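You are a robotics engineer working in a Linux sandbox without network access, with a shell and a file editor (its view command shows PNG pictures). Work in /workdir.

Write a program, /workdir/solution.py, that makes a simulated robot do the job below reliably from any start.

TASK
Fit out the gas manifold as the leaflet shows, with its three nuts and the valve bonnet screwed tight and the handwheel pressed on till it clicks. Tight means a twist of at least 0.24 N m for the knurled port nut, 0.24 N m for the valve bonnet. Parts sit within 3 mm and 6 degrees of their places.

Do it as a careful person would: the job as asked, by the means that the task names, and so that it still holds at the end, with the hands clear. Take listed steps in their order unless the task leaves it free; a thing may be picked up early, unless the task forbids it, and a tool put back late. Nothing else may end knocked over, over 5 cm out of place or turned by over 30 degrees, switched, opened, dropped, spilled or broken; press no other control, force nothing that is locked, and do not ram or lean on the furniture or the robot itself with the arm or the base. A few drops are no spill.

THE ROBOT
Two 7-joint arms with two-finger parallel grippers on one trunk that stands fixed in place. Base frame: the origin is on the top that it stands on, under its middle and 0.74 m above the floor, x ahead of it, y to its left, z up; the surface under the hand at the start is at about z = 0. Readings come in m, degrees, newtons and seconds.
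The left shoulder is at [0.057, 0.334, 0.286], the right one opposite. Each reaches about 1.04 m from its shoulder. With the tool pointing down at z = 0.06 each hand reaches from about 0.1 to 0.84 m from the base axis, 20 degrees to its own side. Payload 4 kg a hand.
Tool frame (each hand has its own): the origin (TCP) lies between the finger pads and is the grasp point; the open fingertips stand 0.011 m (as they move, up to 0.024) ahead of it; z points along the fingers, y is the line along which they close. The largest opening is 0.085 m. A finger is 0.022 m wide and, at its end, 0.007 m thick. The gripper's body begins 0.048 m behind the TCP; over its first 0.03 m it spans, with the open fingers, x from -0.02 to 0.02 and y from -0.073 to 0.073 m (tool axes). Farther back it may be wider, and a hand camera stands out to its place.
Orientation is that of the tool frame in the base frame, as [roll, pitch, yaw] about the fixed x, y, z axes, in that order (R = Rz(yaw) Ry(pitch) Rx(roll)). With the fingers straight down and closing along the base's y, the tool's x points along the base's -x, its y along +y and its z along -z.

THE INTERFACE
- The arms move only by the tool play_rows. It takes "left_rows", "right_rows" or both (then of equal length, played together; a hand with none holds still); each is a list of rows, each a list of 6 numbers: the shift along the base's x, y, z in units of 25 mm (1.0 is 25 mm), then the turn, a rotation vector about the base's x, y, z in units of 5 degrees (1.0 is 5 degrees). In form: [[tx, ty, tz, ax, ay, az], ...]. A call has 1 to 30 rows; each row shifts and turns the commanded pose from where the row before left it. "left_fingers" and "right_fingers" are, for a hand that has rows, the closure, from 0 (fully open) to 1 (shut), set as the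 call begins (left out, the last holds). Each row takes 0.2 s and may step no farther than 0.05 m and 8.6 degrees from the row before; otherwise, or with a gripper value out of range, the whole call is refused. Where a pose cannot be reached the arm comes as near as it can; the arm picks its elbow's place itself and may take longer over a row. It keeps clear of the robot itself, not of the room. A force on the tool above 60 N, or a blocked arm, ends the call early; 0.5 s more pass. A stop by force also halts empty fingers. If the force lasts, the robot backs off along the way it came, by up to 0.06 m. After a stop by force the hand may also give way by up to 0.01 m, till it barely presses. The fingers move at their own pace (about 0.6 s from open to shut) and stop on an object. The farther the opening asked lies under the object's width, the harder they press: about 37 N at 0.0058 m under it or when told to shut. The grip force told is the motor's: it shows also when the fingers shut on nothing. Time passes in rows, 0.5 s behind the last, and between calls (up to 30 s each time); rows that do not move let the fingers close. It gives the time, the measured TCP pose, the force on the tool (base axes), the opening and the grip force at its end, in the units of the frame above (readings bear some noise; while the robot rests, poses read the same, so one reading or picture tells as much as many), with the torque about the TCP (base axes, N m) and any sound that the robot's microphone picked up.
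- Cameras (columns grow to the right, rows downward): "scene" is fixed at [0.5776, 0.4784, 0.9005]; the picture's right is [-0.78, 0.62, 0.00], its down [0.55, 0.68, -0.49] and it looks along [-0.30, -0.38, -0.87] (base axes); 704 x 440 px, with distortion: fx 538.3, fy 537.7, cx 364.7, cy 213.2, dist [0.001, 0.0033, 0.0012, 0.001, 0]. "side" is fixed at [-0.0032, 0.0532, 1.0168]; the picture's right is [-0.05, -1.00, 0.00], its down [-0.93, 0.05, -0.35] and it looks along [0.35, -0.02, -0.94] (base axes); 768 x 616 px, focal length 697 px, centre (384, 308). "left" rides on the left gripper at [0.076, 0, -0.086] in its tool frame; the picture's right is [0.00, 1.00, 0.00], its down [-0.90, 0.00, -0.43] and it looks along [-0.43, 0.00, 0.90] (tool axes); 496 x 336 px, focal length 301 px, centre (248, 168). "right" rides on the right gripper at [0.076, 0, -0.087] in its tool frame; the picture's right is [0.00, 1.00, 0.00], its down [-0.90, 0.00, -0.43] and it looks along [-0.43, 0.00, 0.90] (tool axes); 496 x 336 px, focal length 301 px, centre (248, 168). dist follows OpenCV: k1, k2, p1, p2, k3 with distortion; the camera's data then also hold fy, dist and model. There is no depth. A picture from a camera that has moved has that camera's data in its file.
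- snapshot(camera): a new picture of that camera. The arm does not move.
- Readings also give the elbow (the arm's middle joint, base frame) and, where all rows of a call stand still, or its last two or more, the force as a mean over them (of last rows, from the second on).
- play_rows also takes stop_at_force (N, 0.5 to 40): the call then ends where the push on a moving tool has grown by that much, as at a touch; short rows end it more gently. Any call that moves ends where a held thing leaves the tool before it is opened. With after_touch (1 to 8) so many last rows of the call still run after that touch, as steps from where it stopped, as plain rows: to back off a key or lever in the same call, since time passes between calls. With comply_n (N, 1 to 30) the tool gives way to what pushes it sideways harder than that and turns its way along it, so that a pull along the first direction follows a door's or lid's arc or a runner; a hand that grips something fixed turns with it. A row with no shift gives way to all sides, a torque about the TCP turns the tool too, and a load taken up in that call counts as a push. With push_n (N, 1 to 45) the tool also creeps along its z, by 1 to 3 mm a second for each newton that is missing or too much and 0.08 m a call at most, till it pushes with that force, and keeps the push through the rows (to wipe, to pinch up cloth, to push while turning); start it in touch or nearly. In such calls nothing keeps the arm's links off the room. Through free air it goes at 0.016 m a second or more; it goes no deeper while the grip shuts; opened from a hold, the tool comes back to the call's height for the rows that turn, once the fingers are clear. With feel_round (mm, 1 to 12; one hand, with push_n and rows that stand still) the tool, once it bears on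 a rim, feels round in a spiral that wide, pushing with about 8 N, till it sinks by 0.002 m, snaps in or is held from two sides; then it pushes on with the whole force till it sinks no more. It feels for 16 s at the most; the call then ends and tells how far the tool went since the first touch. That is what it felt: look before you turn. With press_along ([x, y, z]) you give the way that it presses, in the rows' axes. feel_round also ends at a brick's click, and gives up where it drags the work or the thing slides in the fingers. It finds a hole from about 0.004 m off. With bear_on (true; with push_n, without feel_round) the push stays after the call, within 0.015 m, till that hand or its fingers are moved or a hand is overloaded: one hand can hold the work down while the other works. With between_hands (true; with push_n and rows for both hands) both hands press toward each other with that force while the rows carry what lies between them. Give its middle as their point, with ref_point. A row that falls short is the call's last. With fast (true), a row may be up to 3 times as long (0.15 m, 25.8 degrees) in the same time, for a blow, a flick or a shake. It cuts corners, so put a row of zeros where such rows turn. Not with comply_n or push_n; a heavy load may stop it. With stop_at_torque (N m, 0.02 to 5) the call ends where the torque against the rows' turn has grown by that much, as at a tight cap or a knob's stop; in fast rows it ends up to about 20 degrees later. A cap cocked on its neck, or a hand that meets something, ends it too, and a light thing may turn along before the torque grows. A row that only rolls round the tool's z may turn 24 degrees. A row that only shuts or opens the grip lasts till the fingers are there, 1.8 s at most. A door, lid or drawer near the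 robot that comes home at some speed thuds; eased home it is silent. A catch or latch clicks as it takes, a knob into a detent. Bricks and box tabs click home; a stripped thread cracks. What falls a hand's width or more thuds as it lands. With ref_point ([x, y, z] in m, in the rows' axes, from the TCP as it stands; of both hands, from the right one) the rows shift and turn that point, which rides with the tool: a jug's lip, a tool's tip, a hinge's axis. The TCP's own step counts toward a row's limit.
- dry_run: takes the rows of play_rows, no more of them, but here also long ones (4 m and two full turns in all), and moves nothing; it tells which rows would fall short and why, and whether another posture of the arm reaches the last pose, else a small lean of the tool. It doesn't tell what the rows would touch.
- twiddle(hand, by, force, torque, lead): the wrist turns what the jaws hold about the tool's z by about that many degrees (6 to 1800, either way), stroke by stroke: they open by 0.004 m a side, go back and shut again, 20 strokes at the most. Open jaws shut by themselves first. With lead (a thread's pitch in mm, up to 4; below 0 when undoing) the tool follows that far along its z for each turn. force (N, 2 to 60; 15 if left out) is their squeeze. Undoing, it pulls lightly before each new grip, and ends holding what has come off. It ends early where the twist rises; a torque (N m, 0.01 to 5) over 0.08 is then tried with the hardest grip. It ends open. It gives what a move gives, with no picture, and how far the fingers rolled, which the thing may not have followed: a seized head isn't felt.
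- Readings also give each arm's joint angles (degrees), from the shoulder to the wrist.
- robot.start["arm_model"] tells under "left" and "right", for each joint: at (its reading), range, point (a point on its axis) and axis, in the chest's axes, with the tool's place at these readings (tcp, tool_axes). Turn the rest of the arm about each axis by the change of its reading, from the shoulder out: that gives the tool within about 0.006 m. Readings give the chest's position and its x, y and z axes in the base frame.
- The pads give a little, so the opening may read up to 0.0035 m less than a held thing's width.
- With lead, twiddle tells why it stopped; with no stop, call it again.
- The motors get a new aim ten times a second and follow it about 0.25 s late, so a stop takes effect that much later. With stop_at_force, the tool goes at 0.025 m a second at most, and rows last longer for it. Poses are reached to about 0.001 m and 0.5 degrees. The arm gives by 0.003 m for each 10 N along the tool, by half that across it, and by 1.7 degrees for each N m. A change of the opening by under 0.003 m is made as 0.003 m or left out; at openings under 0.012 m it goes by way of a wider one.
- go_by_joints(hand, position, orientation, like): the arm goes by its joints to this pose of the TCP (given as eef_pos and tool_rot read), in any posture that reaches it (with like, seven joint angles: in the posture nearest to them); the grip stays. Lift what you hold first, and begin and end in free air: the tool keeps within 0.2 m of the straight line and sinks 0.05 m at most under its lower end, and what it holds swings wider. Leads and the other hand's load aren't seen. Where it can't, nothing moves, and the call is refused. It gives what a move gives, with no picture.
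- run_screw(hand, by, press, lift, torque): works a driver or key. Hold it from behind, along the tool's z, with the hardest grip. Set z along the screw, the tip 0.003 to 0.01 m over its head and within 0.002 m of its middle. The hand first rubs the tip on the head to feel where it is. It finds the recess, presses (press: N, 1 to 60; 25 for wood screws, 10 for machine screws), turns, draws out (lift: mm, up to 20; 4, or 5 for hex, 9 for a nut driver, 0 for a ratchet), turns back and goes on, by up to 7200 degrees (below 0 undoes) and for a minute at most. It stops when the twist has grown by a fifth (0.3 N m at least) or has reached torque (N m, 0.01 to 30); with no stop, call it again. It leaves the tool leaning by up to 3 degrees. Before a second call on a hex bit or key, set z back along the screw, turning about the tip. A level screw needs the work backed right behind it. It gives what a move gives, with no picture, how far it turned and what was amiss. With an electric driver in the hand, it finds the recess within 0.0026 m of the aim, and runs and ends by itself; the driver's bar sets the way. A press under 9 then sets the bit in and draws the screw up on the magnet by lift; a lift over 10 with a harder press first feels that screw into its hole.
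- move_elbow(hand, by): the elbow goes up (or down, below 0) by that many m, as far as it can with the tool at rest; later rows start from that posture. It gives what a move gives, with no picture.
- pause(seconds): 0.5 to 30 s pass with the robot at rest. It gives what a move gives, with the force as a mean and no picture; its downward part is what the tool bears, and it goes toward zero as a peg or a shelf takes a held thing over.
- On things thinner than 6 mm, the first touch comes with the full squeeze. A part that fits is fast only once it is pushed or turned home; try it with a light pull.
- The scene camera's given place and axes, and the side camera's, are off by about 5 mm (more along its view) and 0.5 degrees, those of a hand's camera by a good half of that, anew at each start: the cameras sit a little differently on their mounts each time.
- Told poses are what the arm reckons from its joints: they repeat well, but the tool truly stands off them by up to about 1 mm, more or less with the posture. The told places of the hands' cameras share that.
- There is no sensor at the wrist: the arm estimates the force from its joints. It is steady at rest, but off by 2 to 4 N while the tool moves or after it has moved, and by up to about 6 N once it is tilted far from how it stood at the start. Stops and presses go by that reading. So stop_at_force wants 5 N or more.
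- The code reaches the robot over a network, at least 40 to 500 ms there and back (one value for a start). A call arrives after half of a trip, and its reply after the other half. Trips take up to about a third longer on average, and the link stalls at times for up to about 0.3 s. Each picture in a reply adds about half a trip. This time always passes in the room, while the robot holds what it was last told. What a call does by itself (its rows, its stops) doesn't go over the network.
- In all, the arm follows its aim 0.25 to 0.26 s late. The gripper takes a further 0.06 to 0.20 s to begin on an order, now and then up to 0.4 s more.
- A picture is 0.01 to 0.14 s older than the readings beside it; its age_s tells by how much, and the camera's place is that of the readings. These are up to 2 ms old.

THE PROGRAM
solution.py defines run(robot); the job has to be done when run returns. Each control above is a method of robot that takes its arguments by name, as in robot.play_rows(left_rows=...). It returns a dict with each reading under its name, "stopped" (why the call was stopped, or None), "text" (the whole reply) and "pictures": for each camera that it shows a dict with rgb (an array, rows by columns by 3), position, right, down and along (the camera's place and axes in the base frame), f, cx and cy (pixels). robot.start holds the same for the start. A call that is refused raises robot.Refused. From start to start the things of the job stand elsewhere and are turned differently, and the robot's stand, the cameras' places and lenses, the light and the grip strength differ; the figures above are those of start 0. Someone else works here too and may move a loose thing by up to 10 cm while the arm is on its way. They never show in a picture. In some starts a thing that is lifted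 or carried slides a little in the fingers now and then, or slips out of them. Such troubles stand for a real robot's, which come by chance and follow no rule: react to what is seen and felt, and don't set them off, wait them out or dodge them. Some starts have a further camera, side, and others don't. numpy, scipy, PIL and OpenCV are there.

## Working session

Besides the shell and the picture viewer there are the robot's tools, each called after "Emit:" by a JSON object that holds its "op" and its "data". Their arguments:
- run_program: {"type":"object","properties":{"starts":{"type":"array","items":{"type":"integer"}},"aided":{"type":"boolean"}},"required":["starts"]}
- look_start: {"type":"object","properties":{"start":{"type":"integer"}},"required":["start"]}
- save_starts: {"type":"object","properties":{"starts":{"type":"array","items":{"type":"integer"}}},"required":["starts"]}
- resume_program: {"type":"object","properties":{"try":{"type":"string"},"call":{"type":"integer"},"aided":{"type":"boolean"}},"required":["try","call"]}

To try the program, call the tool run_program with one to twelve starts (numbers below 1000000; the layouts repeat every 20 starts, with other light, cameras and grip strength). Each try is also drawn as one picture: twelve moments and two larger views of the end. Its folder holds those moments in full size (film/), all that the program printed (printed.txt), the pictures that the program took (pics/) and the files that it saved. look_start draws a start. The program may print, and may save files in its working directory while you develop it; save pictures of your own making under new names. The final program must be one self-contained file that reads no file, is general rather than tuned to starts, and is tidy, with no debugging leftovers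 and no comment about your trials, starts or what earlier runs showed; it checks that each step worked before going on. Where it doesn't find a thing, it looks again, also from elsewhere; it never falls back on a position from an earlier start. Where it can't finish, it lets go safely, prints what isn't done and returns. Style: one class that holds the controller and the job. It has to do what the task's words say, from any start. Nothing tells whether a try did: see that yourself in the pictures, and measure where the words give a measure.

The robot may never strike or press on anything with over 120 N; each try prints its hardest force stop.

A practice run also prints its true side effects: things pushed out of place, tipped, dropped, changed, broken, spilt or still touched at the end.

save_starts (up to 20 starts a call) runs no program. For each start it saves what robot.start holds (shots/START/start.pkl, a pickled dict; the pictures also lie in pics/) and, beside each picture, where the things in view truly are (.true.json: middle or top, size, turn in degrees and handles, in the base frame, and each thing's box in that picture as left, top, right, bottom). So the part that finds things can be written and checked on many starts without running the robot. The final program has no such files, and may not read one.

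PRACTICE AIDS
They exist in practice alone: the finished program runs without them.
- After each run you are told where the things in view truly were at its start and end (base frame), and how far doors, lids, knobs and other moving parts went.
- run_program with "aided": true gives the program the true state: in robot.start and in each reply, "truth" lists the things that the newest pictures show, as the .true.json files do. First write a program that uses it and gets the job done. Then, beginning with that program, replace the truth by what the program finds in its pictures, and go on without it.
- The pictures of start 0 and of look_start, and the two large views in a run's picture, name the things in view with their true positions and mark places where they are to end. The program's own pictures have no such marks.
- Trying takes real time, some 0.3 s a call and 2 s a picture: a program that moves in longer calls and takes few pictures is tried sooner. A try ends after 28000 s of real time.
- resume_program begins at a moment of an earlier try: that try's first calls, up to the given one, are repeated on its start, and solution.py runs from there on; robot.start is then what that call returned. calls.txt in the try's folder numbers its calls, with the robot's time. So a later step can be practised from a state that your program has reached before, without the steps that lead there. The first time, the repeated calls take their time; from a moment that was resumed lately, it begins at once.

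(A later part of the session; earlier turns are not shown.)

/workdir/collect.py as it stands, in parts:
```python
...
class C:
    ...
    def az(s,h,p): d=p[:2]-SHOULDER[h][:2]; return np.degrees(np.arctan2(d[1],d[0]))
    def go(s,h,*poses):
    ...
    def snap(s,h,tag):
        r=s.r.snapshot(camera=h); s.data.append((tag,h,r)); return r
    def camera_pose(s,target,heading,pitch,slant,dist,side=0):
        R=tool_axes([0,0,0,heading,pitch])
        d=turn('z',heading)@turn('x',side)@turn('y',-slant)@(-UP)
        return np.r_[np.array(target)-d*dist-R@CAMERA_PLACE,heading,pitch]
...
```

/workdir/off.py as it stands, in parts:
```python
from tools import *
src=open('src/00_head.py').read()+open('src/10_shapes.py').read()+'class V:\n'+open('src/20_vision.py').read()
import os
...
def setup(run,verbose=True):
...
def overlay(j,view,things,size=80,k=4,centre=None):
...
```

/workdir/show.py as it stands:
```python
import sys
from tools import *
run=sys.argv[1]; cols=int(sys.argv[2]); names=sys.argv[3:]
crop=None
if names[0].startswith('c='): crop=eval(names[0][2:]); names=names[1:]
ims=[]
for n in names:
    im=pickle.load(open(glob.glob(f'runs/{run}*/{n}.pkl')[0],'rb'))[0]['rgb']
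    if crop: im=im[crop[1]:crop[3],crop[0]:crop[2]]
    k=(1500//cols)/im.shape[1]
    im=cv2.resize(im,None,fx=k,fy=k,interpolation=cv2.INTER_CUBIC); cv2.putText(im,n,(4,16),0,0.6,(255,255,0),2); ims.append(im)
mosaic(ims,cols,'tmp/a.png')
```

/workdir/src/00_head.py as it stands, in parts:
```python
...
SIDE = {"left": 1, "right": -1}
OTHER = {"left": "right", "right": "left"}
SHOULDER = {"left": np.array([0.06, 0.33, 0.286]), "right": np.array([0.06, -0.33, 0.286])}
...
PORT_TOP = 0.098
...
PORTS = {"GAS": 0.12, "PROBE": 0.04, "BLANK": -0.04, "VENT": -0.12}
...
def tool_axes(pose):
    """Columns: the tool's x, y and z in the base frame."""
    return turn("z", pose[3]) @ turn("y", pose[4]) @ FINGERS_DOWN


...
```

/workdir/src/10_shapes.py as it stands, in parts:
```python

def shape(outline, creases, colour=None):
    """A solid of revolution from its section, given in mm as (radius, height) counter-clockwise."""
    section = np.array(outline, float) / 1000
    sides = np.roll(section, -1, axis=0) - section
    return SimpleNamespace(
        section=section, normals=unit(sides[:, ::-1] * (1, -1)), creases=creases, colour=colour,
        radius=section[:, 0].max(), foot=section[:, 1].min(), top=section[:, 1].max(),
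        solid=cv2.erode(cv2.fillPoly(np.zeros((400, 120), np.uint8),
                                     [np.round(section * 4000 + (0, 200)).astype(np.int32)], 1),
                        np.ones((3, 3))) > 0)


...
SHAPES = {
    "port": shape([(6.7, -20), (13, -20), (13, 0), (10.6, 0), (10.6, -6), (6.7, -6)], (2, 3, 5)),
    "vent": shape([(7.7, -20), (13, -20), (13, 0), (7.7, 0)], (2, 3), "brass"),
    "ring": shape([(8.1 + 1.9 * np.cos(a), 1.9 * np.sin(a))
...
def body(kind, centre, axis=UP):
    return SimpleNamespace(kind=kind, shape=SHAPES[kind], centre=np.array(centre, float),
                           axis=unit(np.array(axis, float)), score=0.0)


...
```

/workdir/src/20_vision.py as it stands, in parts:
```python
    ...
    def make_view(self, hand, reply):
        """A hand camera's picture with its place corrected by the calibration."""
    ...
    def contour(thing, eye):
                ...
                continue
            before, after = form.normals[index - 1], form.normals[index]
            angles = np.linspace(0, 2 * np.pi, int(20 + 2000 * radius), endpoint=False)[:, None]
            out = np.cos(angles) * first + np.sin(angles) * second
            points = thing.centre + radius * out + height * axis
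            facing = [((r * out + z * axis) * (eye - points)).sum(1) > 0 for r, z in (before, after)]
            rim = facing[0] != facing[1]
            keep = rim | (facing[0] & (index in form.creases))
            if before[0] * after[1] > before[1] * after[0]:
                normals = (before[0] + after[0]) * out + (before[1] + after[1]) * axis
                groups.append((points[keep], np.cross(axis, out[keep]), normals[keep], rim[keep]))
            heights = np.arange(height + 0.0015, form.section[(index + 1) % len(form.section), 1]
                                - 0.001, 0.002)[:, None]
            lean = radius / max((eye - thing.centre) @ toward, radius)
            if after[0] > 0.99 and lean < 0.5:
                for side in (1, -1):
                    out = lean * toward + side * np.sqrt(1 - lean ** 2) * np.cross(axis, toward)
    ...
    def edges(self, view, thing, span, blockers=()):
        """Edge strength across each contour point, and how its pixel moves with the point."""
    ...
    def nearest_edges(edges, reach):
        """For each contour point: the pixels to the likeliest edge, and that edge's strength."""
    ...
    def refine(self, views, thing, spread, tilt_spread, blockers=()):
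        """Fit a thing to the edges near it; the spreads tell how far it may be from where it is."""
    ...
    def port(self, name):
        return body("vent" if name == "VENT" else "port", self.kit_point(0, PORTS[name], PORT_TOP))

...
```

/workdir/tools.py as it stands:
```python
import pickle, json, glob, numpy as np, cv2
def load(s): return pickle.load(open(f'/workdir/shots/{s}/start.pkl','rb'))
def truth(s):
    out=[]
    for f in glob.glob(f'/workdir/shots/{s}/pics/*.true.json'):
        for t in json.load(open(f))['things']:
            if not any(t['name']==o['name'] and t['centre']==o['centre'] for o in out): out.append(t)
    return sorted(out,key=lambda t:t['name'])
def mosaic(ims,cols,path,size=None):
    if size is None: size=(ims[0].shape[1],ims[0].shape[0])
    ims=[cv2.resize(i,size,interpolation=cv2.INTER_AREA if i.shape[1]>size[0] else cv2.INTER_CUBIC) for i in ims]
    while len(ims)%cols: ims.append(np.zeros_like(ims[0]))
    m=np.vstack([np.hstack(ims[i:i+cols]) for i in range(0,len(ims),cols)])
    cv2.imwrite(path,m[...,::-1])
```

View /workdir/tmp/a.png

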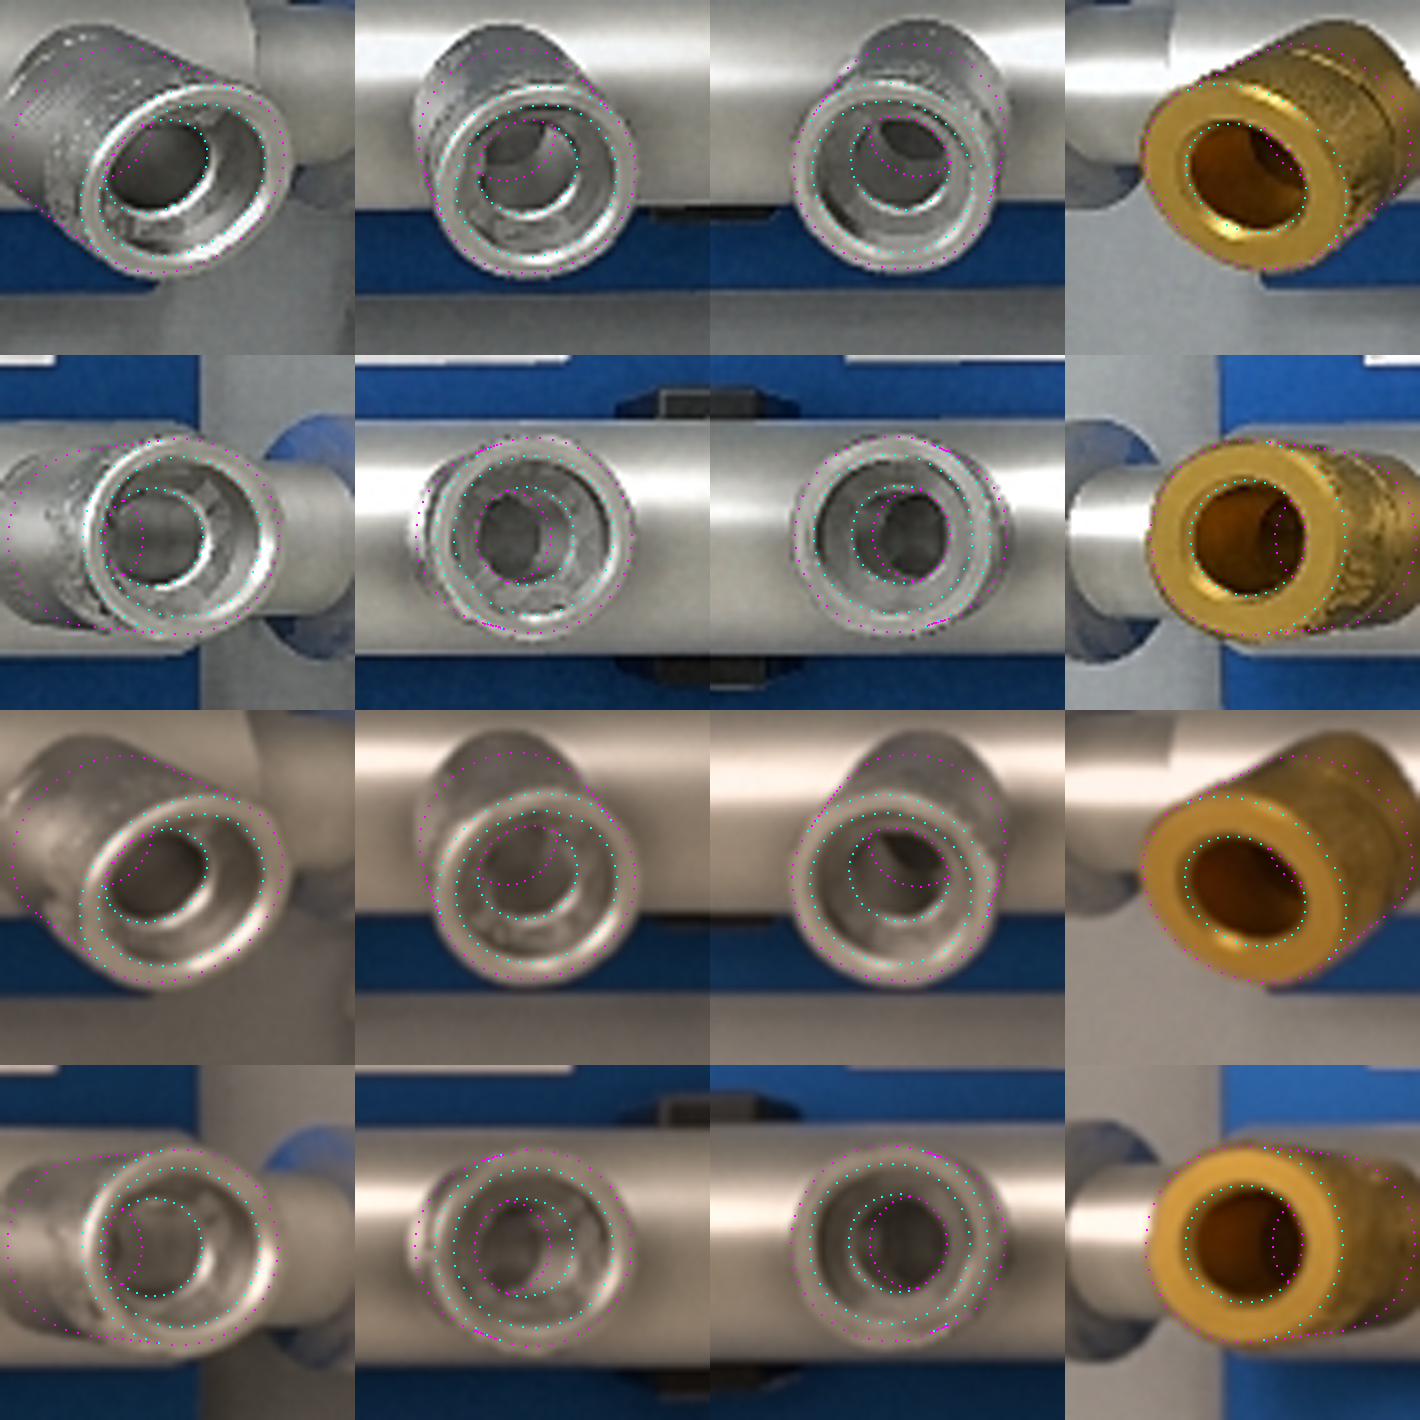

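```bash
cd /workdir && python - <<'E'
s=open('src/10_shapes.py').read()
s=s.replace("def shape(outline, creases, colour=None):","def shape(outline, creases, colour=None, unseen=()):")
s=s.replace("creases=creases, colour=colour,","creases=creases, unseen=unseen,\n        colour=colour,")
s=s.replace('"port": shape([(6.7, -20), (13, -20), (13, 0), (10.6, 0), (10.6, -6), (6.7, -6)], (2, 3, 5)),','"port": shape([(6.5, -12), (13, -12), (13, 0), (10.4, 0), (10.4, -6), (6.5, -6)], (2, 3, 5),\n                  unseen=(0, 1)),')
s=s.replace('"vent": shape([(7.7, -20), (13, -20), (13, 0), (7.7, 0)], (2, 3), "brass"),','"vent": shape([(7.4, -12), (13, -12), (13, 0), (7.4, 0)], (2, 3), "brass", (0, 1)),')
open('src/10_shapes.py','w').write(s)
s=open('src/20_vision.py').read()
s=s.replace("if before[0] * after[1] > before[1] * after[0]:","if before[0] * after[1] > before[1] * after[0] and index not in form.unseen:")
open('src/20_vision.py','w').write(s)
E
cat > t2.py <<'E'
from off import *
import time,sys
KIND={'seal ring':'ring','ring':'ring','ferrule':'ferrule','rod':'blanking rod','nut':'nut','poppet':'poppet','bonnet':'bonnet','handwheel':'handwheel'}
def kind(n):
    for k in KIND:
        if k in n: return KIND[k]
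def parts(j,D):
    P=[(t[1],h,r) for t,h,r in D if isinstance(t,tuple)]
    return [(P[i][0],[j.make_view(h,r) for _,h,r in P[i:i+3]]) for i in range(0,len(P),3)]
if __name__=='__main__':
    for run in ('008_start1','008_start7'):
        j,D=setup(run)
        ims=[]
        for t,vs in parts(j,D):
            print({k:v for k,v in t.items() if k!='box'})
E
python t2.py
```

```text
008_start1 left mount [-2.66  2.17 -3.8 ] [ 0.4   0.29 -0.14] kit err [-0.5  -0.02 -0.48] 0.05 score 0.55 grey [146.5 151.  150.5]
008_start1 right mount [-0.95 -2.63 -0.82] [-0.05  0.28  0.32] kit err [-0.02  0.6  -0.53] 0.02 score 0.73 grey [153. 158. 158.]
{'name': 'knurled port nut', 'centre': [0.19, 0.019, 0.017], 'size': [0.036, 0.036, 0.024], 'yaw': -163.0, 'tilt': 21, 'foot_top_z': [-0.002, 0.036]}
{'name': 'brass ferrule', 'centre': [0.189, 0.123, 0.01], 'size': [0.02, 0.02, 0.014], 'yaw': 89.0, 'tilt': 90, 'foot_top_z': [-0.004, 0.023]}
{'name': 'seal ring', 'centre': [0.36, 0.315, 0.021], 'size': [0.02, 0.02, 0.004], 'yaw': -90.0, 'tilt': 0, 'foot_top_z': [0.019, 0.023]}
{'name': 'blanking rod', 'centre': [0.46, 0.32, 0.049], 'size': [0.012, 0.012, 0.078], 'yaw': -90.0, 'tilt': 0, 'foot_top_z': [0.01, 0.088]}
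{'name': 'brass ferrule', 'centre': [0.192, 0.349, 0.007], 'size': [0.02, 0.02, 0.014], 'yaw': -33.0, 'tilt': 0, 'foot_top_z': [0.0, 0.014]}
{'name': 'valve bonnet', 'centre': [0.361, -0.346, 0.031], 'size': [0.036, 0.036, 0.042], 'yaw': 78.0, 'tilt': 0, 'foot_top_z': [0.01, 0.052]}
{'name': 'knurled port nut', 'centre': [0.266, -0.323, 0.022], 'size': [0.036, 0.036, 0.024], 'yaw': -75.0, 'tilt': 0, 'foot_top_z': [0.01, 0.034]}
{'name': 'valve poppet', 'centre': [0.5, -0.264, 0.024], 'size': [0.014, 0.014, 0.027], 'yaw': -21.0, 'tilt': 0, 'foot_top_z': [0.01, 0.037]}
{'name': 'valve handwheel', 'centre': [0.445, -0.229, 0.019], 'size': [0.042, 0.042, 0.018], 'yaw': 76.0, 'tilt': 0, 'foot_top_z': [0.01, 0.028]}
{'name': 'knurled port nut', 'centre': [0.182, -0.197, 0.012], 'size': [0.036, 0.036, 0.024], 'yaw': -105.0, 'tilt': 0, 'foot_top_z': [0.0, 0.024]}
{'name': 'brass ferrule', 'centre': [0.291, -0.037, 0.017], 'size': [0.02, 0.02, 0.014], 'yaw': -142.0, 'tilt': 0, 'foot_top_z': [0.01, 0.024]}
008_start7 left mount [ 0.49 -1.23 -0.85] [ 0.02  0.3  -0.05] kit err [-0.6  -0.   -0.52] 0.29 score 0.68 grey [176.  173.5 168.5]
008_start7 right mount [-0.06 -1.1   1.48] [-0.05  0.54 -0.49] kit err [ 0.22  0.12 -0.36] 0.4 score 0.63 grey [131.5 122.  113. ]
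{'name': 'knurled port nut', 'centre': [0.265, -0.082, 0.022], 'size': [0.036, 0.036, 0.024], 'yaw': 133.0, 'tilt': 0, 'foot_top_z': [0.01, 0.034]}
{'name': 'brass ferrule', 'centre': [0.244, -0.032, 0.017], 'size': [0.02, 0.02, 0.014], 'yaw': -71.0, 'tilt': 0, 'foot_top_z': [0.01, 0.024]}
{'name': 'seal ring', 'centre': [0.36, 0.165, 0.021], 'size': [0.02, 0.02, 0.004], 'yaw': -90.0, 'tilt': 0, 'foot_top_z': [0.019, 0.023]}
{'name': 'blanking rod', 'centre': [0.46, 0.17, 0.049], 'size': [0.012, 0.012, 0.078], 'yaw': -90.0, 'tilt': 0, 'foot_top_z': [0.01, 0.088]}
{'name': 'brass ferrule', 'centre': [0.309, 0.197, 0.017], 'size': [0.02, 0.02, 0.014], 'yaw': 16.0, 'tilt': 0, 'foot_top_z': [0.01, 0.024]}
{'name': 'brass ferrule', 'centre': [0.293, 0.249, 0.017], 'size': [0.02, 0.02, 0.014], 'yaw': 78.0, 'tilt': 0, 'foot_top_z': [0.01, 0.024]}
{'name': 'valve handwheel', 'centre': [0.5, -0.483, 0.019], 'size': [0.042, 0.042, 0.018], 'yaw': 159.0, 'tilt': 0, 'foot_top_z': [0.01, 0.028]}
{'name': 'knurled port nut', 'centre': [0.217, -0.436, 0.022], 'size': [0.036, 0.036, 0.024], 'yaw': -90.0, 'tilt': 0, 'foot_top_z': [0.01, 0.034]}
{'name': 'valve poppet', 'centre': [0.334, -0.418, 0.024], 'size': [0.014, 0.014, 0.027], 'yaw': 69.0, 'tilt': 0, 'foot_top_z': [0.01, 0.037]}
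{'name': 'valve bonnet', 'centre': [0.594, -0.404, 0.015], 'size': [0.036, 0.036, 0.042], 'yaw': -16.0, 'tilt': 127, 'foot_top_z': [-0.018, 0.048]}
{'name': 'knurled port nut', 'centre': [0.225, -0.212, 0.022], 'size': [0.036, 0.036, 0.024], 'yaw': -17.0, 'tilt': 0, 'foot_top_z': [0.01, 0.034]}
```

```bash
cd /workdir && cat > t3.py <<'E'
from t2 import *
ims=[]
want=sys.argv[1].split(',')
for run in ('008_start1','008_start7'):
    j,D=setup(run,False)
    for t,vs in parts(j,D):
        k=kind(t['name'])
        if k not in want or t['tilt']: continue
        b=body(k,t['centre'])
        f=j.refine(vs,b,np.eye(3)*0.003,5)
        print(k,((f.centre-b.centre)*1000).round(1),np.degrees(f.axis[:2]).round(1),round(f.score,2))
        sz=int(f.shape.radius*2*301/0.17*1.6+ (20 if k in('poppet','blanking rod') else 0))
        ims+=[cv2.resize(overlay(j,v,[f],size=sz,k=max(3,360//sz)),(250,250),interpolation=cv2.INTER_AREA) for v in vs]
mosaic(ims,6,'tmp/a.png')
E
python t3.py ferrule,ring,poppet
```

```text
ring [ 0.2 -0.2  0.1] [4.7 1.1] 0.74
ferrule [ 0.5 -0.9  0. ] [ 1.  -0.1] 0.55
poppet [ 1.   0.5 -0.4] [-1.9 -0.3] 0.74
ferrule [ 0.6  1.1 -0.3] [-1.7 -1.9] 0.69
ferrule [-0.5  0.4  0.1] [-0.8 -0.6] 0.58
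ring [-0.3  0.1  0.1] [ 4.2 -2.1] 0.75
ferrule [-0.2  0.  -0.7] [-0.2  1. ] 0.6
ferrule [-0.1  0.3 -0.6] [-0.6  1. ] 0.57
poppet [ 0.6 -0.2 -0.7] [-3.   0.8] 0.62
```

View /workdir/tmp/a.png

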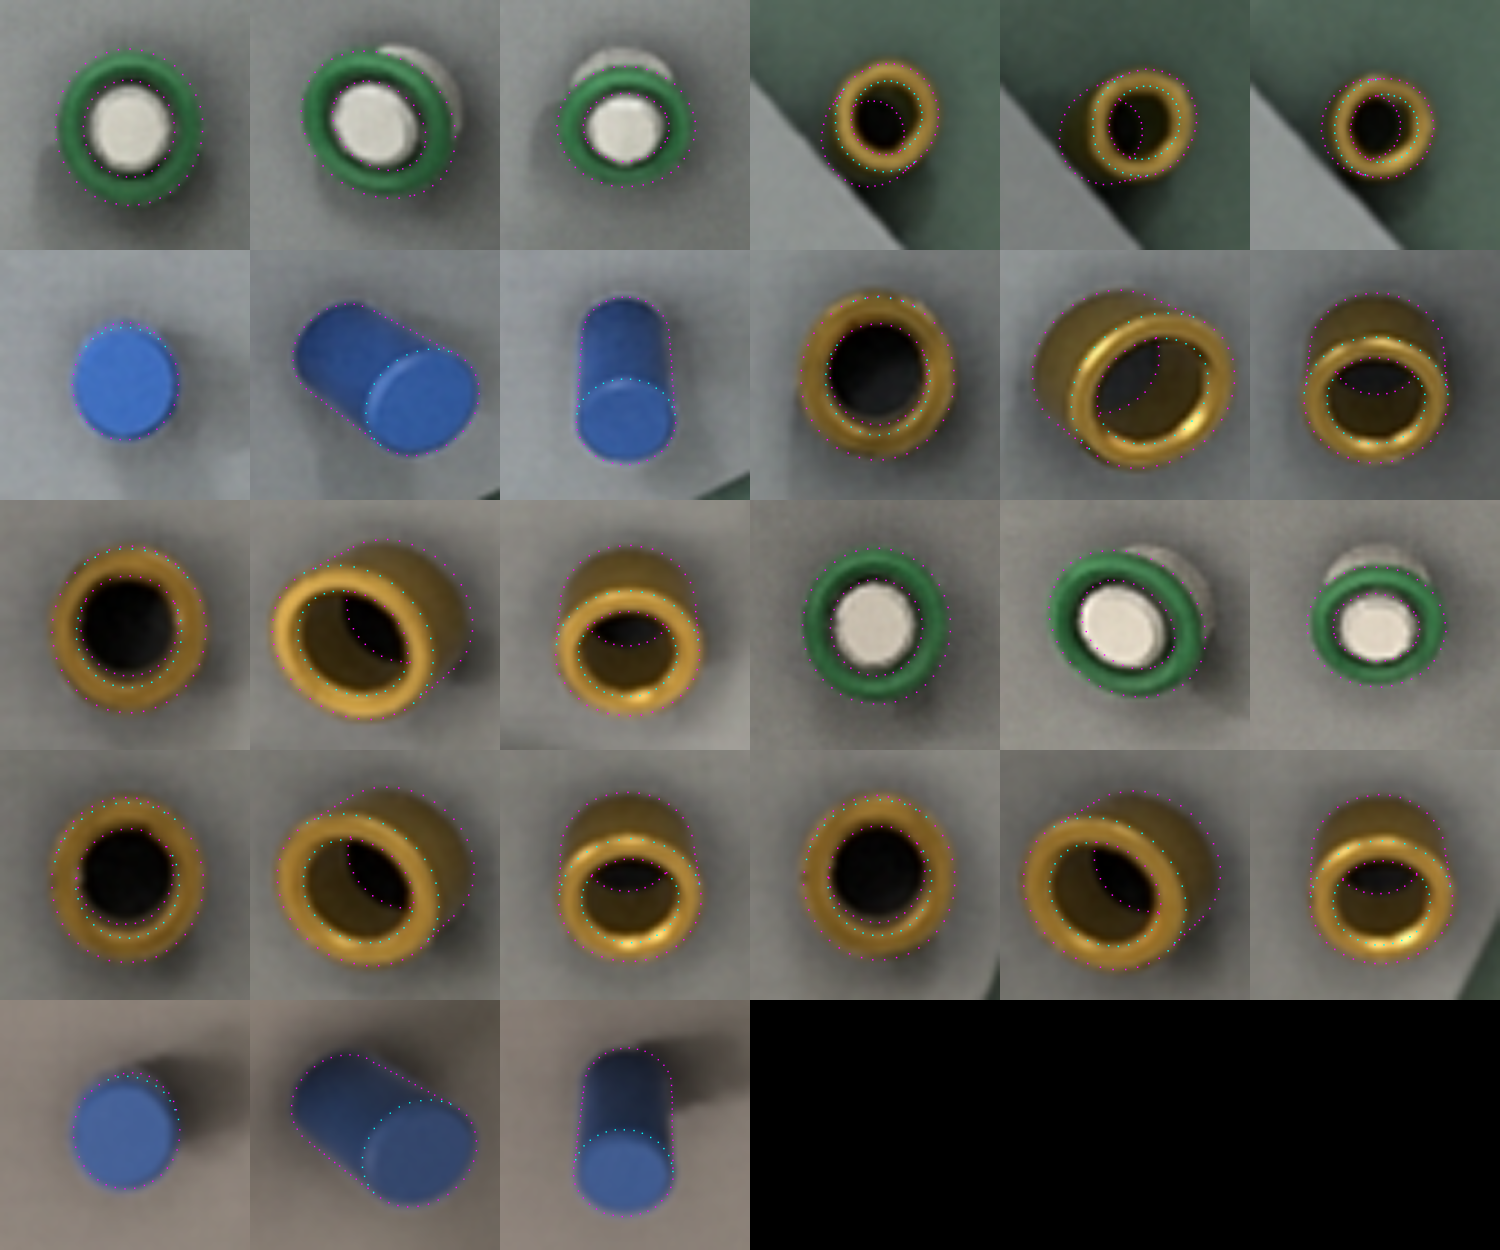

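```bash
cd /workdir && python t3.py "nut,bonnet,handwheel,blanking rod"
```

```text
blanking rod [ 0.6  0.3 -2.5] [ 0.  -0.6] 0.37
bonnet [ 1.4  0.1 -1. ] [-1.   0.2] 0.63
nut [ 1.   0.6 -1.6] [ 1.5 -1.7] 0.67
handwheel [ 1.4  0.8 -2.1] [-2.6 -1.8] 0.53
nut [ 0.4  1.1 -1.1] [ 1.6 -1.5] 0.75
nut [-0.5 -0.2 -0.8] [-0.8  0.8] 0.54
blanking rod [ 0.  -0.3 -1.9] [0.1 0.7] 0.32
handwheel [ 0.1 -0.  -0.8] [ 1.1 -4.1] 0.47
nut [-0.   0.2 -1.6] [ 0.1 -3.2] 0.58
nut [-0.1  1.1 -3.2] [ 3.1 -1.4] 0.62
```

View /workdir/tmp/a.png

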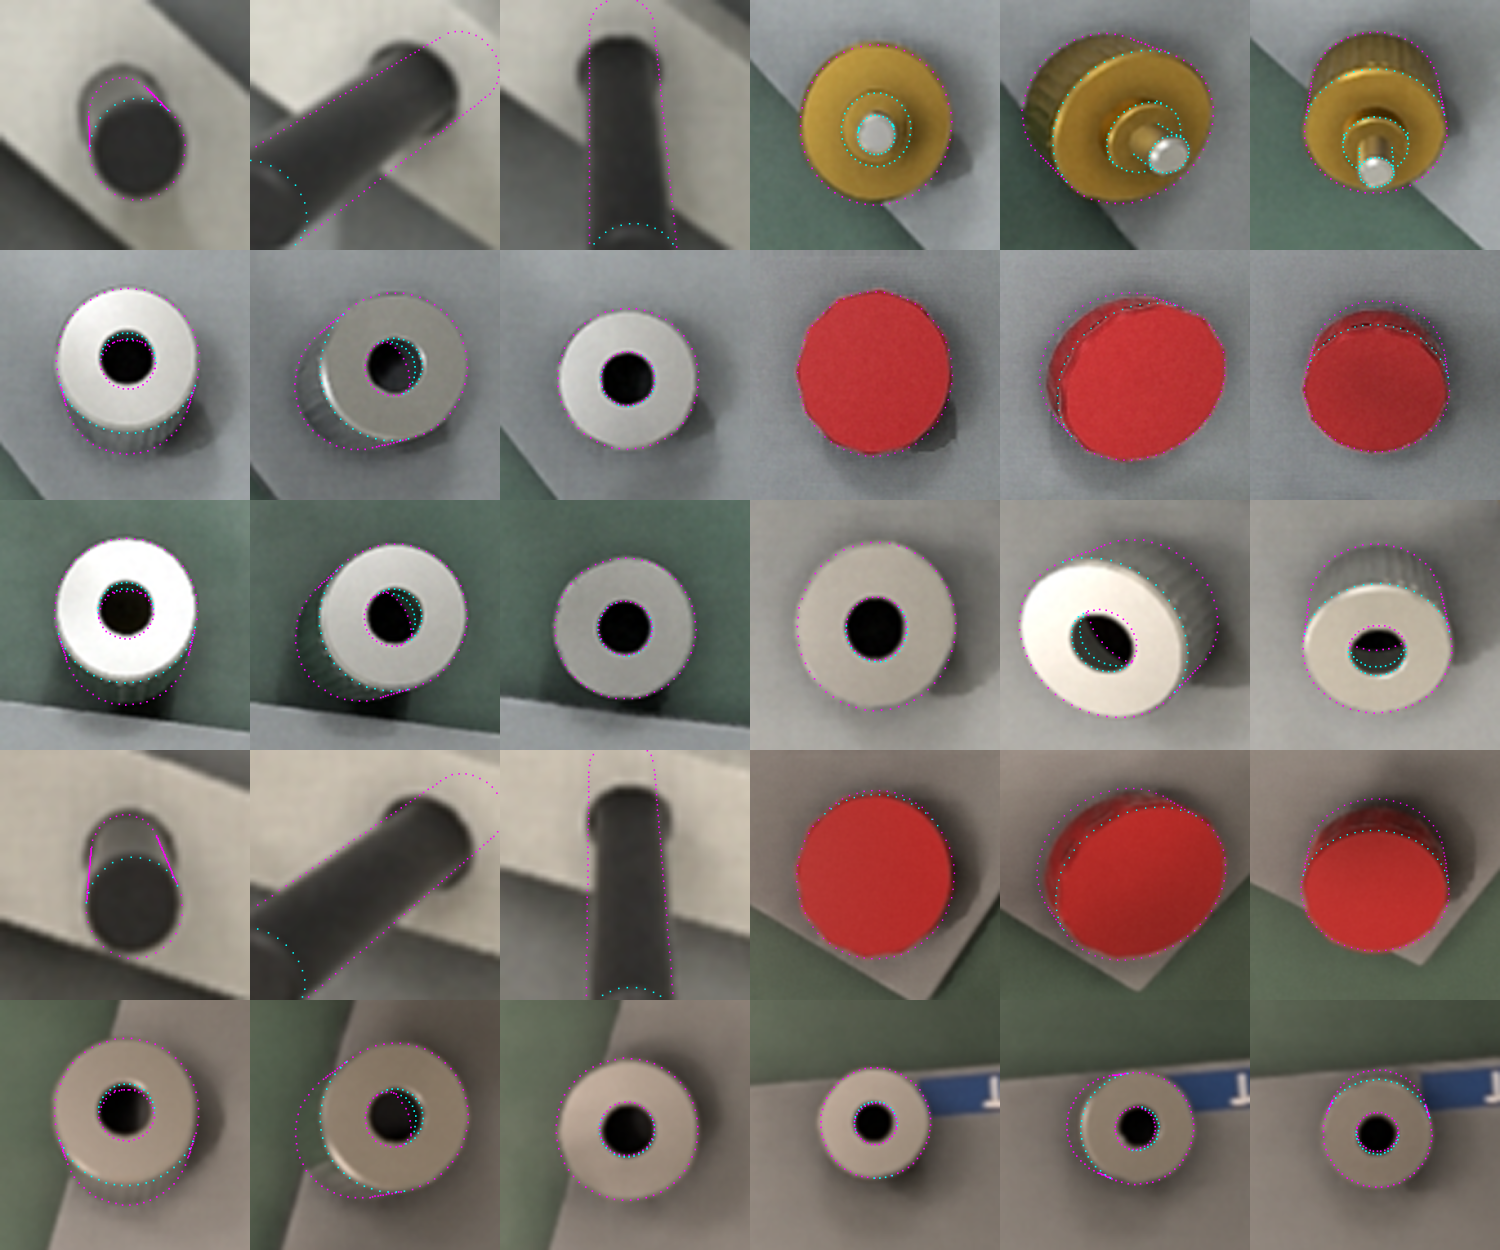

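```bash
cd /workdir && cat > t4.py <<'E'
from t2 import *
inst={}
for run in ('008_start1','008_start7'):
    j,D=setup(run,False)
    for t,vs in parts(j,D):
        k=kind(t['name'])
        if t['tilt']: continue
        b=body(k,t['centre'])
        b.centre[2]=t['foot_top_z'][0]+(b.shape.top-b.shape.foot)/2 if k!='poppet' else 0.0235
        f=j.refine(vs,b,np.diag([0.003,0.003,0.00001]),0.01)
        inst.setdefault(k,[]).append((j,vs,f))
    for h in SIDE:
        for n in PORTS:
            b=j.port(n); b.centre[2]=PORT_TOP
            inst.setdefault(b.kind,[]).append((j,j.cal[h],j.refine(j.cal[h],b,np.diag([0.003,0.003,0.00001]),0.01)))
for k,L in inst.items():
    rows={}
    for j,vs,f in L:
        for v in vs:
            e=j.edges(v,f,5); m,w=j.nearest_edges(e,2.0)
            o=e.points-f.centre; h=o@f.axis; rad=o-h[:,None]*f.axis; r=np.linalg.norm(rad,axis=1)
            for i in range(len(m)):
                d=np.linalg.norm(f.shape.section-(r[i],h[i]),axis=1); key=d.argmin() if d.min()<1e-5 else ('side',round(r[i]*1000,1))
                rows.setdefault(key,[]).append((e.slope[i]@rad[i]/r[i],e.slope[i]@f.axis,m[i],w[i]))
    print(k)
    for key,R in rows.items():
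        R=np.array(R); A=R[:,:2]*np.sqrt(R[:,3:]); y=R[:,2]*np.sqrt(R[:,3])
        s=np.linalg.solve(A.T@A+np.eye(2)*1e5,A.T@y)*1000; s1=(A[:,0]@y)/(A[:,0]@A[:,0])*1000
        print('  ',key,(SHAPES[k].section[key]*1000).round(1) if not isinstance(key,tuple) else '',len(R),'w',R[:,3].mean().round(2),'dr,dz',s.round(2),'dr only',s1.round(2))
E
python t4.py
```

```text
ring
   0 [10.  0.] 134 w 0.71 dr,dz [-0.3  -0.38] dr only -0.31
   6 [6.2 0. ] 107 w 0.9 dr,dz [-0.06 -0.08] dr only -0.06
   1 [9.7 0.9] 58 w 0.75 dr,dz [-0.16 -0.62] dr only -0.45
   5 [6.5 0.9] 39 w 0.9 dr,dz [-0.23 -0.52] dr only -0.02
   7 [ 6.5 -1. ] 46 w 0.96 dr,dz [-0.45  1.57] dr only 0.26
   11 [ 9.7 -1. ] 44 w 0.85 dr,dz [-0.7  -0.49] dr only -0.5
blanking rod
   1 [  6. -39.] 88 w 0.08 dr,dz [ 0.54 -1.64] dr only 0.69
   ('side', np.float64(6.0))  456 w 0.43 dr,dz [-0.73 -0.  ] dr only -0.73
   2 [ 6. 39.] 192 w 0.69 dr,dz [-0.32 -0.72] dr only -0.37
ferrule
   0 [ 6.7 -7. ] 214 w 0.73 dr,dz [-0.64  1.39] dr only -0.29
   1 [ 9.8 -7. ] 247 w 0.73 dr,dz [-0.15  1.21] dr only -0.43
   ('side', np.float64(9.8))  132 w 0.78 dr,dz [-0.18 -0.  ] dr only -0.18
   2 [9.8 7. ] 585 w 0.79 dr,dz [ 0.07 -0.51] dr only 0.04
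   3 [6.7 7. ] 495 w 0.71 dr,dz [-0.53 -0.09] dr only -0.53
bonnet
   2 [18.  3.] 168 w 0.81 dr,dz [-0.02 -0.74] dr only -0.08
   ('side', np.float64(8.0))  12 w 0.54 dr,dz [-0.34  0.  ] dr only -0.34
   4 [8. 9.] 96 w 0.52 dr,dz [-0.13 -0.18] dr only -0.11
   ('side', np.float64(4.0))  30 w 0.65 dr,dz [-0.07  0.  ] dr only -0.07
   6 [ 4. 21.] 84 w 0.73 dr,dz [ 0.06 -0.71] dr only 0.05
   1 [ 18. -21.] 48 w 0.64 dr,dz [-0.53  1.08] dr only -0.84
   ('side', np.float64(18.0))  44 w 0.65 dr,dz [-0.28  0.  ] dr only -0.28
nut
   0 [ 14. -12.] 72 w 0.75 dr,dz [0.39 0.39] dr only 0.57
   1 [ 18. -12.] 251 w 0.53 dr,dz [-0.42 -0.18] dr only -0.39
   ('side', np.float64(18.0))  220 w 0.75 dr,dz [-0.35  0.  ] dr only -0.35
   2 [18. 12.] 840 w 0.87 dr,dz [-0.15 -0.83] dr only -0.22
   3 [ 7. 12.] 510 w 0.85 dr,dz [-0.77  0.56] dr only -0.74
   4 [7. 8.] 320 w 0.88 dr,dz [-0.85  3.8 ] dr only -0.22
poppet
   1 [  7.  -13.5] 89 w 0.69 dr,dz [-0.46  1.08] dr only -0.71
   ('side', np.float64(7.0))  156 w 0.77 dr,dz [-0.18 -0.  ] dr only -0.18
   2 [ 7.  13.5] 204 w 0.75 dr,dz [-0.02 -0.41] dr only -0.04
handwheel
   2 [21.  9.] 372 w 0.72 dr,dz [-0.39 -0.19] dr only -0.42
   1 [21. -9.] 105 w 0.16 dr,dz [-1.79 -2.07] dr only -1.37
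   ('side', np.float64(21.0))  64 w 0.68 dr,dz [-0.6 -0. ] dr only -0.6
port
   ('side', np.float64(13.0))  580 w 0.73 dr,dz [0.17 0.  ] dr only 0.17
   2 [13.  0.] 2664 w 0.79 dr,dz [ 0.29 -0.11] dr only 0.28
   3 [10.4  0. ] 2320 w 0.86 dr,dz [-0.13 -0.31] dr only -0.14
   5 [ 6.5 -6. ] 1844 w 0.88 dr,dz [-0.19 -0.03] dr only -0.19
vent
   ('side', np.float64(13.0))  180 w 0.82 dr,dz [0.28 0.  ] dr only 0.28
   2 [13.  0.] 828 w 0.7 dr,dz [ 0.13 -0.01] dr only 0.13
   3 [7.4 0. ] 612 w 0.61 dr,dz [-0.14 -0.29] dr only -0.18
```

```bash
cd /workdir && python show.py 005 3 rb fb tb nb bb wb pb we tb2 && ls runs/004_start0 runs/003_start0 | head -60
```

```text
runs/003_start0:
bon.pkl
calls.txt
fer.pkl
film
film.png
grip0.pkl
grip10.pkl
grip20.pkl
grip40.pkl
grip60.pkl
leaf00.pkl
leaf01.pkl
leaf02.pkl
leaf10.pkl
leaf11.pkl
leaf12.pkl
nut.pkl
pics
pop.pkl
port0.pkl
port1.pkl
port2.pkl
port3.pkl
printed.txt
ring0.pkl
ring1.pkl
solution.py
tubes.pkl

runs/004_start0:
calls.txt
f0b.pkl
f0c.pkl
f0d.pkl
f0e.pkl
f1b.pkl
f1c.pkl
f1d.pkl
f1e.pkl
f2b.pkl
f2c.pkl
f2d.pkl
f2e.pkl
film
film.png
log.txt
pics
printed.txt
r0a.pkl
r0b.pkl
r0c.pkl
r0d.pkl
r0e.pkl
r1a.pkl
r1b.pkl
r1c.pkl
r1d.pkl
r1e.pkl
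r2a.pkl
```

View /workdir/tmp/a.png

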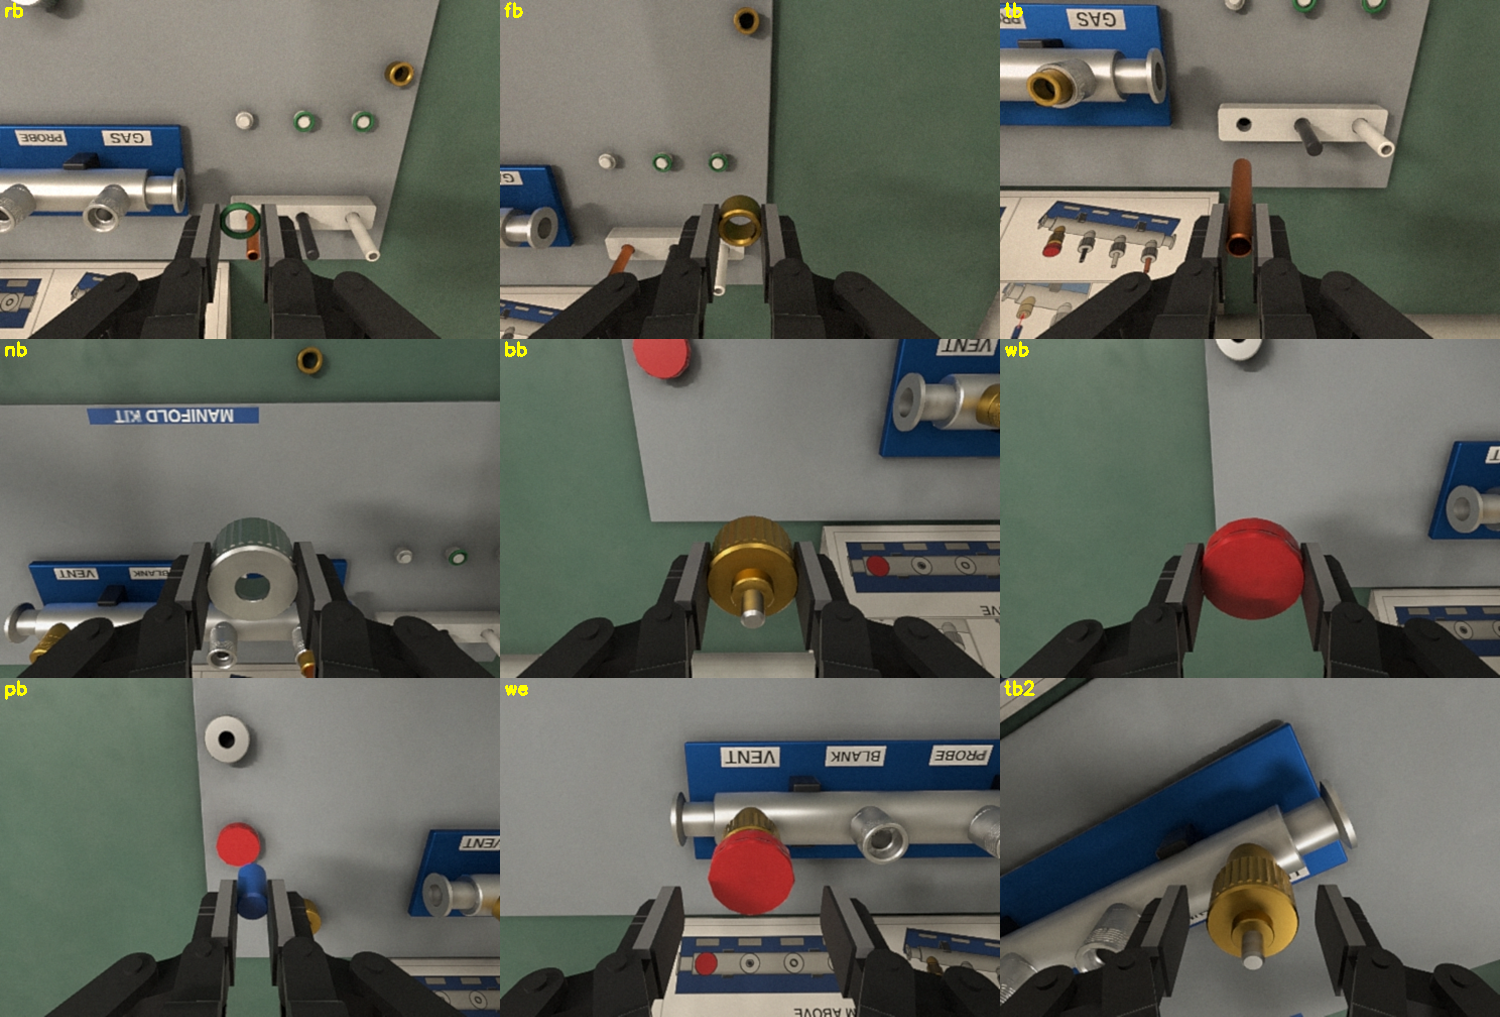

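```bash
cd /workdir && cat > under.py <<'E'
def run(robot):
    c=C(robot); T={}
    def note(r):
        for t in r['truth']: T[(t['name'],tuple(t['centre']))]=t
    note(robot.start); note(robot.play_rows(left_rows=[[0]*6]))
    def grip(h,o): c.last=robot.play_rows(**{h+'_rows':[[0]*6]*2,h+'_fingers':1-o/0.085})
    park={h:[0.42,SIDE[h]*0.36,0.26,SIDE[h]*60,0] for h in SIDE}
    c.go('right',park['right']); c.go('left',park['left'])
    for name,h,dz,w in [('ferrule','left',0.026,0.02),('nut','right',0.016,0.036),('poppet','right',0.029,0.014),('bonnet','right',0.008,0.036),('handwheel','right',0.016,0.042)]:
        o=OTHER[h]; sd=SIDE[h]
        t=[t for (n,p),t in T.items() if name in n and not t['tilt'] and np.linalg.norm(np.array(p[:2])-SHOULDER[h][:2])>0.25 and p[1]*sd>-0.1 and p[0]>0.2][0]
        p=np.array(t['centre']); hd=c.az(h,p)+sd*40
        grip(h,w+0.016)
        c.go(h,[*p[:2],0.2,hd,0],[*p[:2],p[2]+dz,hd,0]); grip(h,w-0.006)
        c.go(h,[*p[:2],0.2,hd,0],[0.42,sd*0.05,0.28,sd*90,85])
        tgt=c.aim[h][:3]+tool_axes(c.aim[h])[:,2]*dz
        for i,(hd2,pt,sl,ds) in enumerate([(90,85,-75,0.15),(90,85,-72,0.125),(120,70,-55,0.14),(150,50,-35,0.14)]):
            c.go(o,c.camera_pose(tgt,-sd*hd2,pt,sl,ds)); r=c.snap(o,(name,tgt))
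        c.snap(h,(name,tgt))
        c.go(o,park[o]); c.go(h,[*p[:2],0.2,hd,0],[*p[:2],p[2]+dz+0.001,hd,0]); grip(h,w+0.016); c.go(h,[*p[:2],0.2,hd,0],park[h])
    pickle.dump(c.data,open('data.pkl','wb'))
E
(cat src/00_head.py; sed '/^def run/,$d' collect.py; cat under.py) > solution.py
```

```text
(no output)
```

Emit:
{"op": "run_program", "data": {"starts": [0], "aided": true}}

```text
start 0: the program ran to its end; ended at 129 s after 88 calls; force stops 0; side effects: none; picture: runs/009_start0/film.png
truly, at the start (base frame, m): seal ring middle [0.36, 0.37, 0.021], turned -90.0 degrees; brass ferrule middle [0.234, 0.398, 0.017], turned 16.0 degrees; copper inlet pipe middle [0.46, 0.268, 0.049], turned -90.0 degrees; seal ring middle [0.36, 0.315, 0.021], turned -90.0 degrees; brass ferrule middle [0.317, 0.395, 0.017], turned -88.0 degrees; ceramic probe tube middle [0.46, 0.372, 0.049], turned -90.0 degrees; seal ring middle [0.36, 0.26, 0.021], turned -90.0 degrees; brass ferrule middle [0.172, 0.146, 0.007], turned 53.0 degrees; blanking rod middle [0.46, 0.32, 0.049], turned -90.0 degrees; valve poppet middle [0.331, -0.313, 0.024], turned -156.0 degrees; knurled port nut middle [0.186, -0.267, 0.017], turned -131.0 degrees; knurled port nut middle [0.25, 0.097, 0.022], turned 75.0 degrees; knurled port nut middle [0.281, -0.332, 0.022], turned -139.0 degrees; valve bonnet middle [0.465, -0.257, 0.031], turned -144.0 degrees; valve handwheel middle [0.378, -0.325, 0.019], turned 12.0 degrees; gas manifold middle [0.415, 0.03, 0.054], turned -90.0 degrees
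truly, at the end (base frame, m): seal ring middle [0.361, 0.37, 0.021], turned -90.0 degrees; brass ferrule middle [0.235, 0.398, 0.017], turned 16.0 degrees; copper inlet pipe middle [0.462, 0.268, 0.049], turned -90.0 degrees; seal ring middle [0.361, 0.315, 0.021], turned -94.0 degrees; brass ferrule middle [0.319, 0.395, 0.017], turned -87.0 degrees; ceramic probe tube middle [0.461, 0.372, 0.049], turned -90.0 degrees; seal ring middle [0.361, 0.26, 0.021], turned -90.0 degrees; brass ferrule middle [0.172, 0.146, 0.007], turned 53.0 degrees; blanking rod middle [0.461, 0.32, 0.049], turned -90.0 degrees; valve poppet middle [0.333, -0.313, 0.024], turned -156.0 degrees; knurled port nut middle [0.187, -0.267, 0.017], turned -131.0 degrees; knurled port nut middle [0.252, 0.097, 0.022], turned 75.0 degrees; knurled port nut middle [0.283, -0.332, 0.022], turned -139.0 degrees; valve bonnet middle [0.467, -0.257, 0.031], turned -144.0 degrees; valve handwheel middle [0.38, -0.325, 0.019], turned 12.0 degrees; tape carton middle [0.693, 0.284, 0.49], turned -93.0 degrees
```

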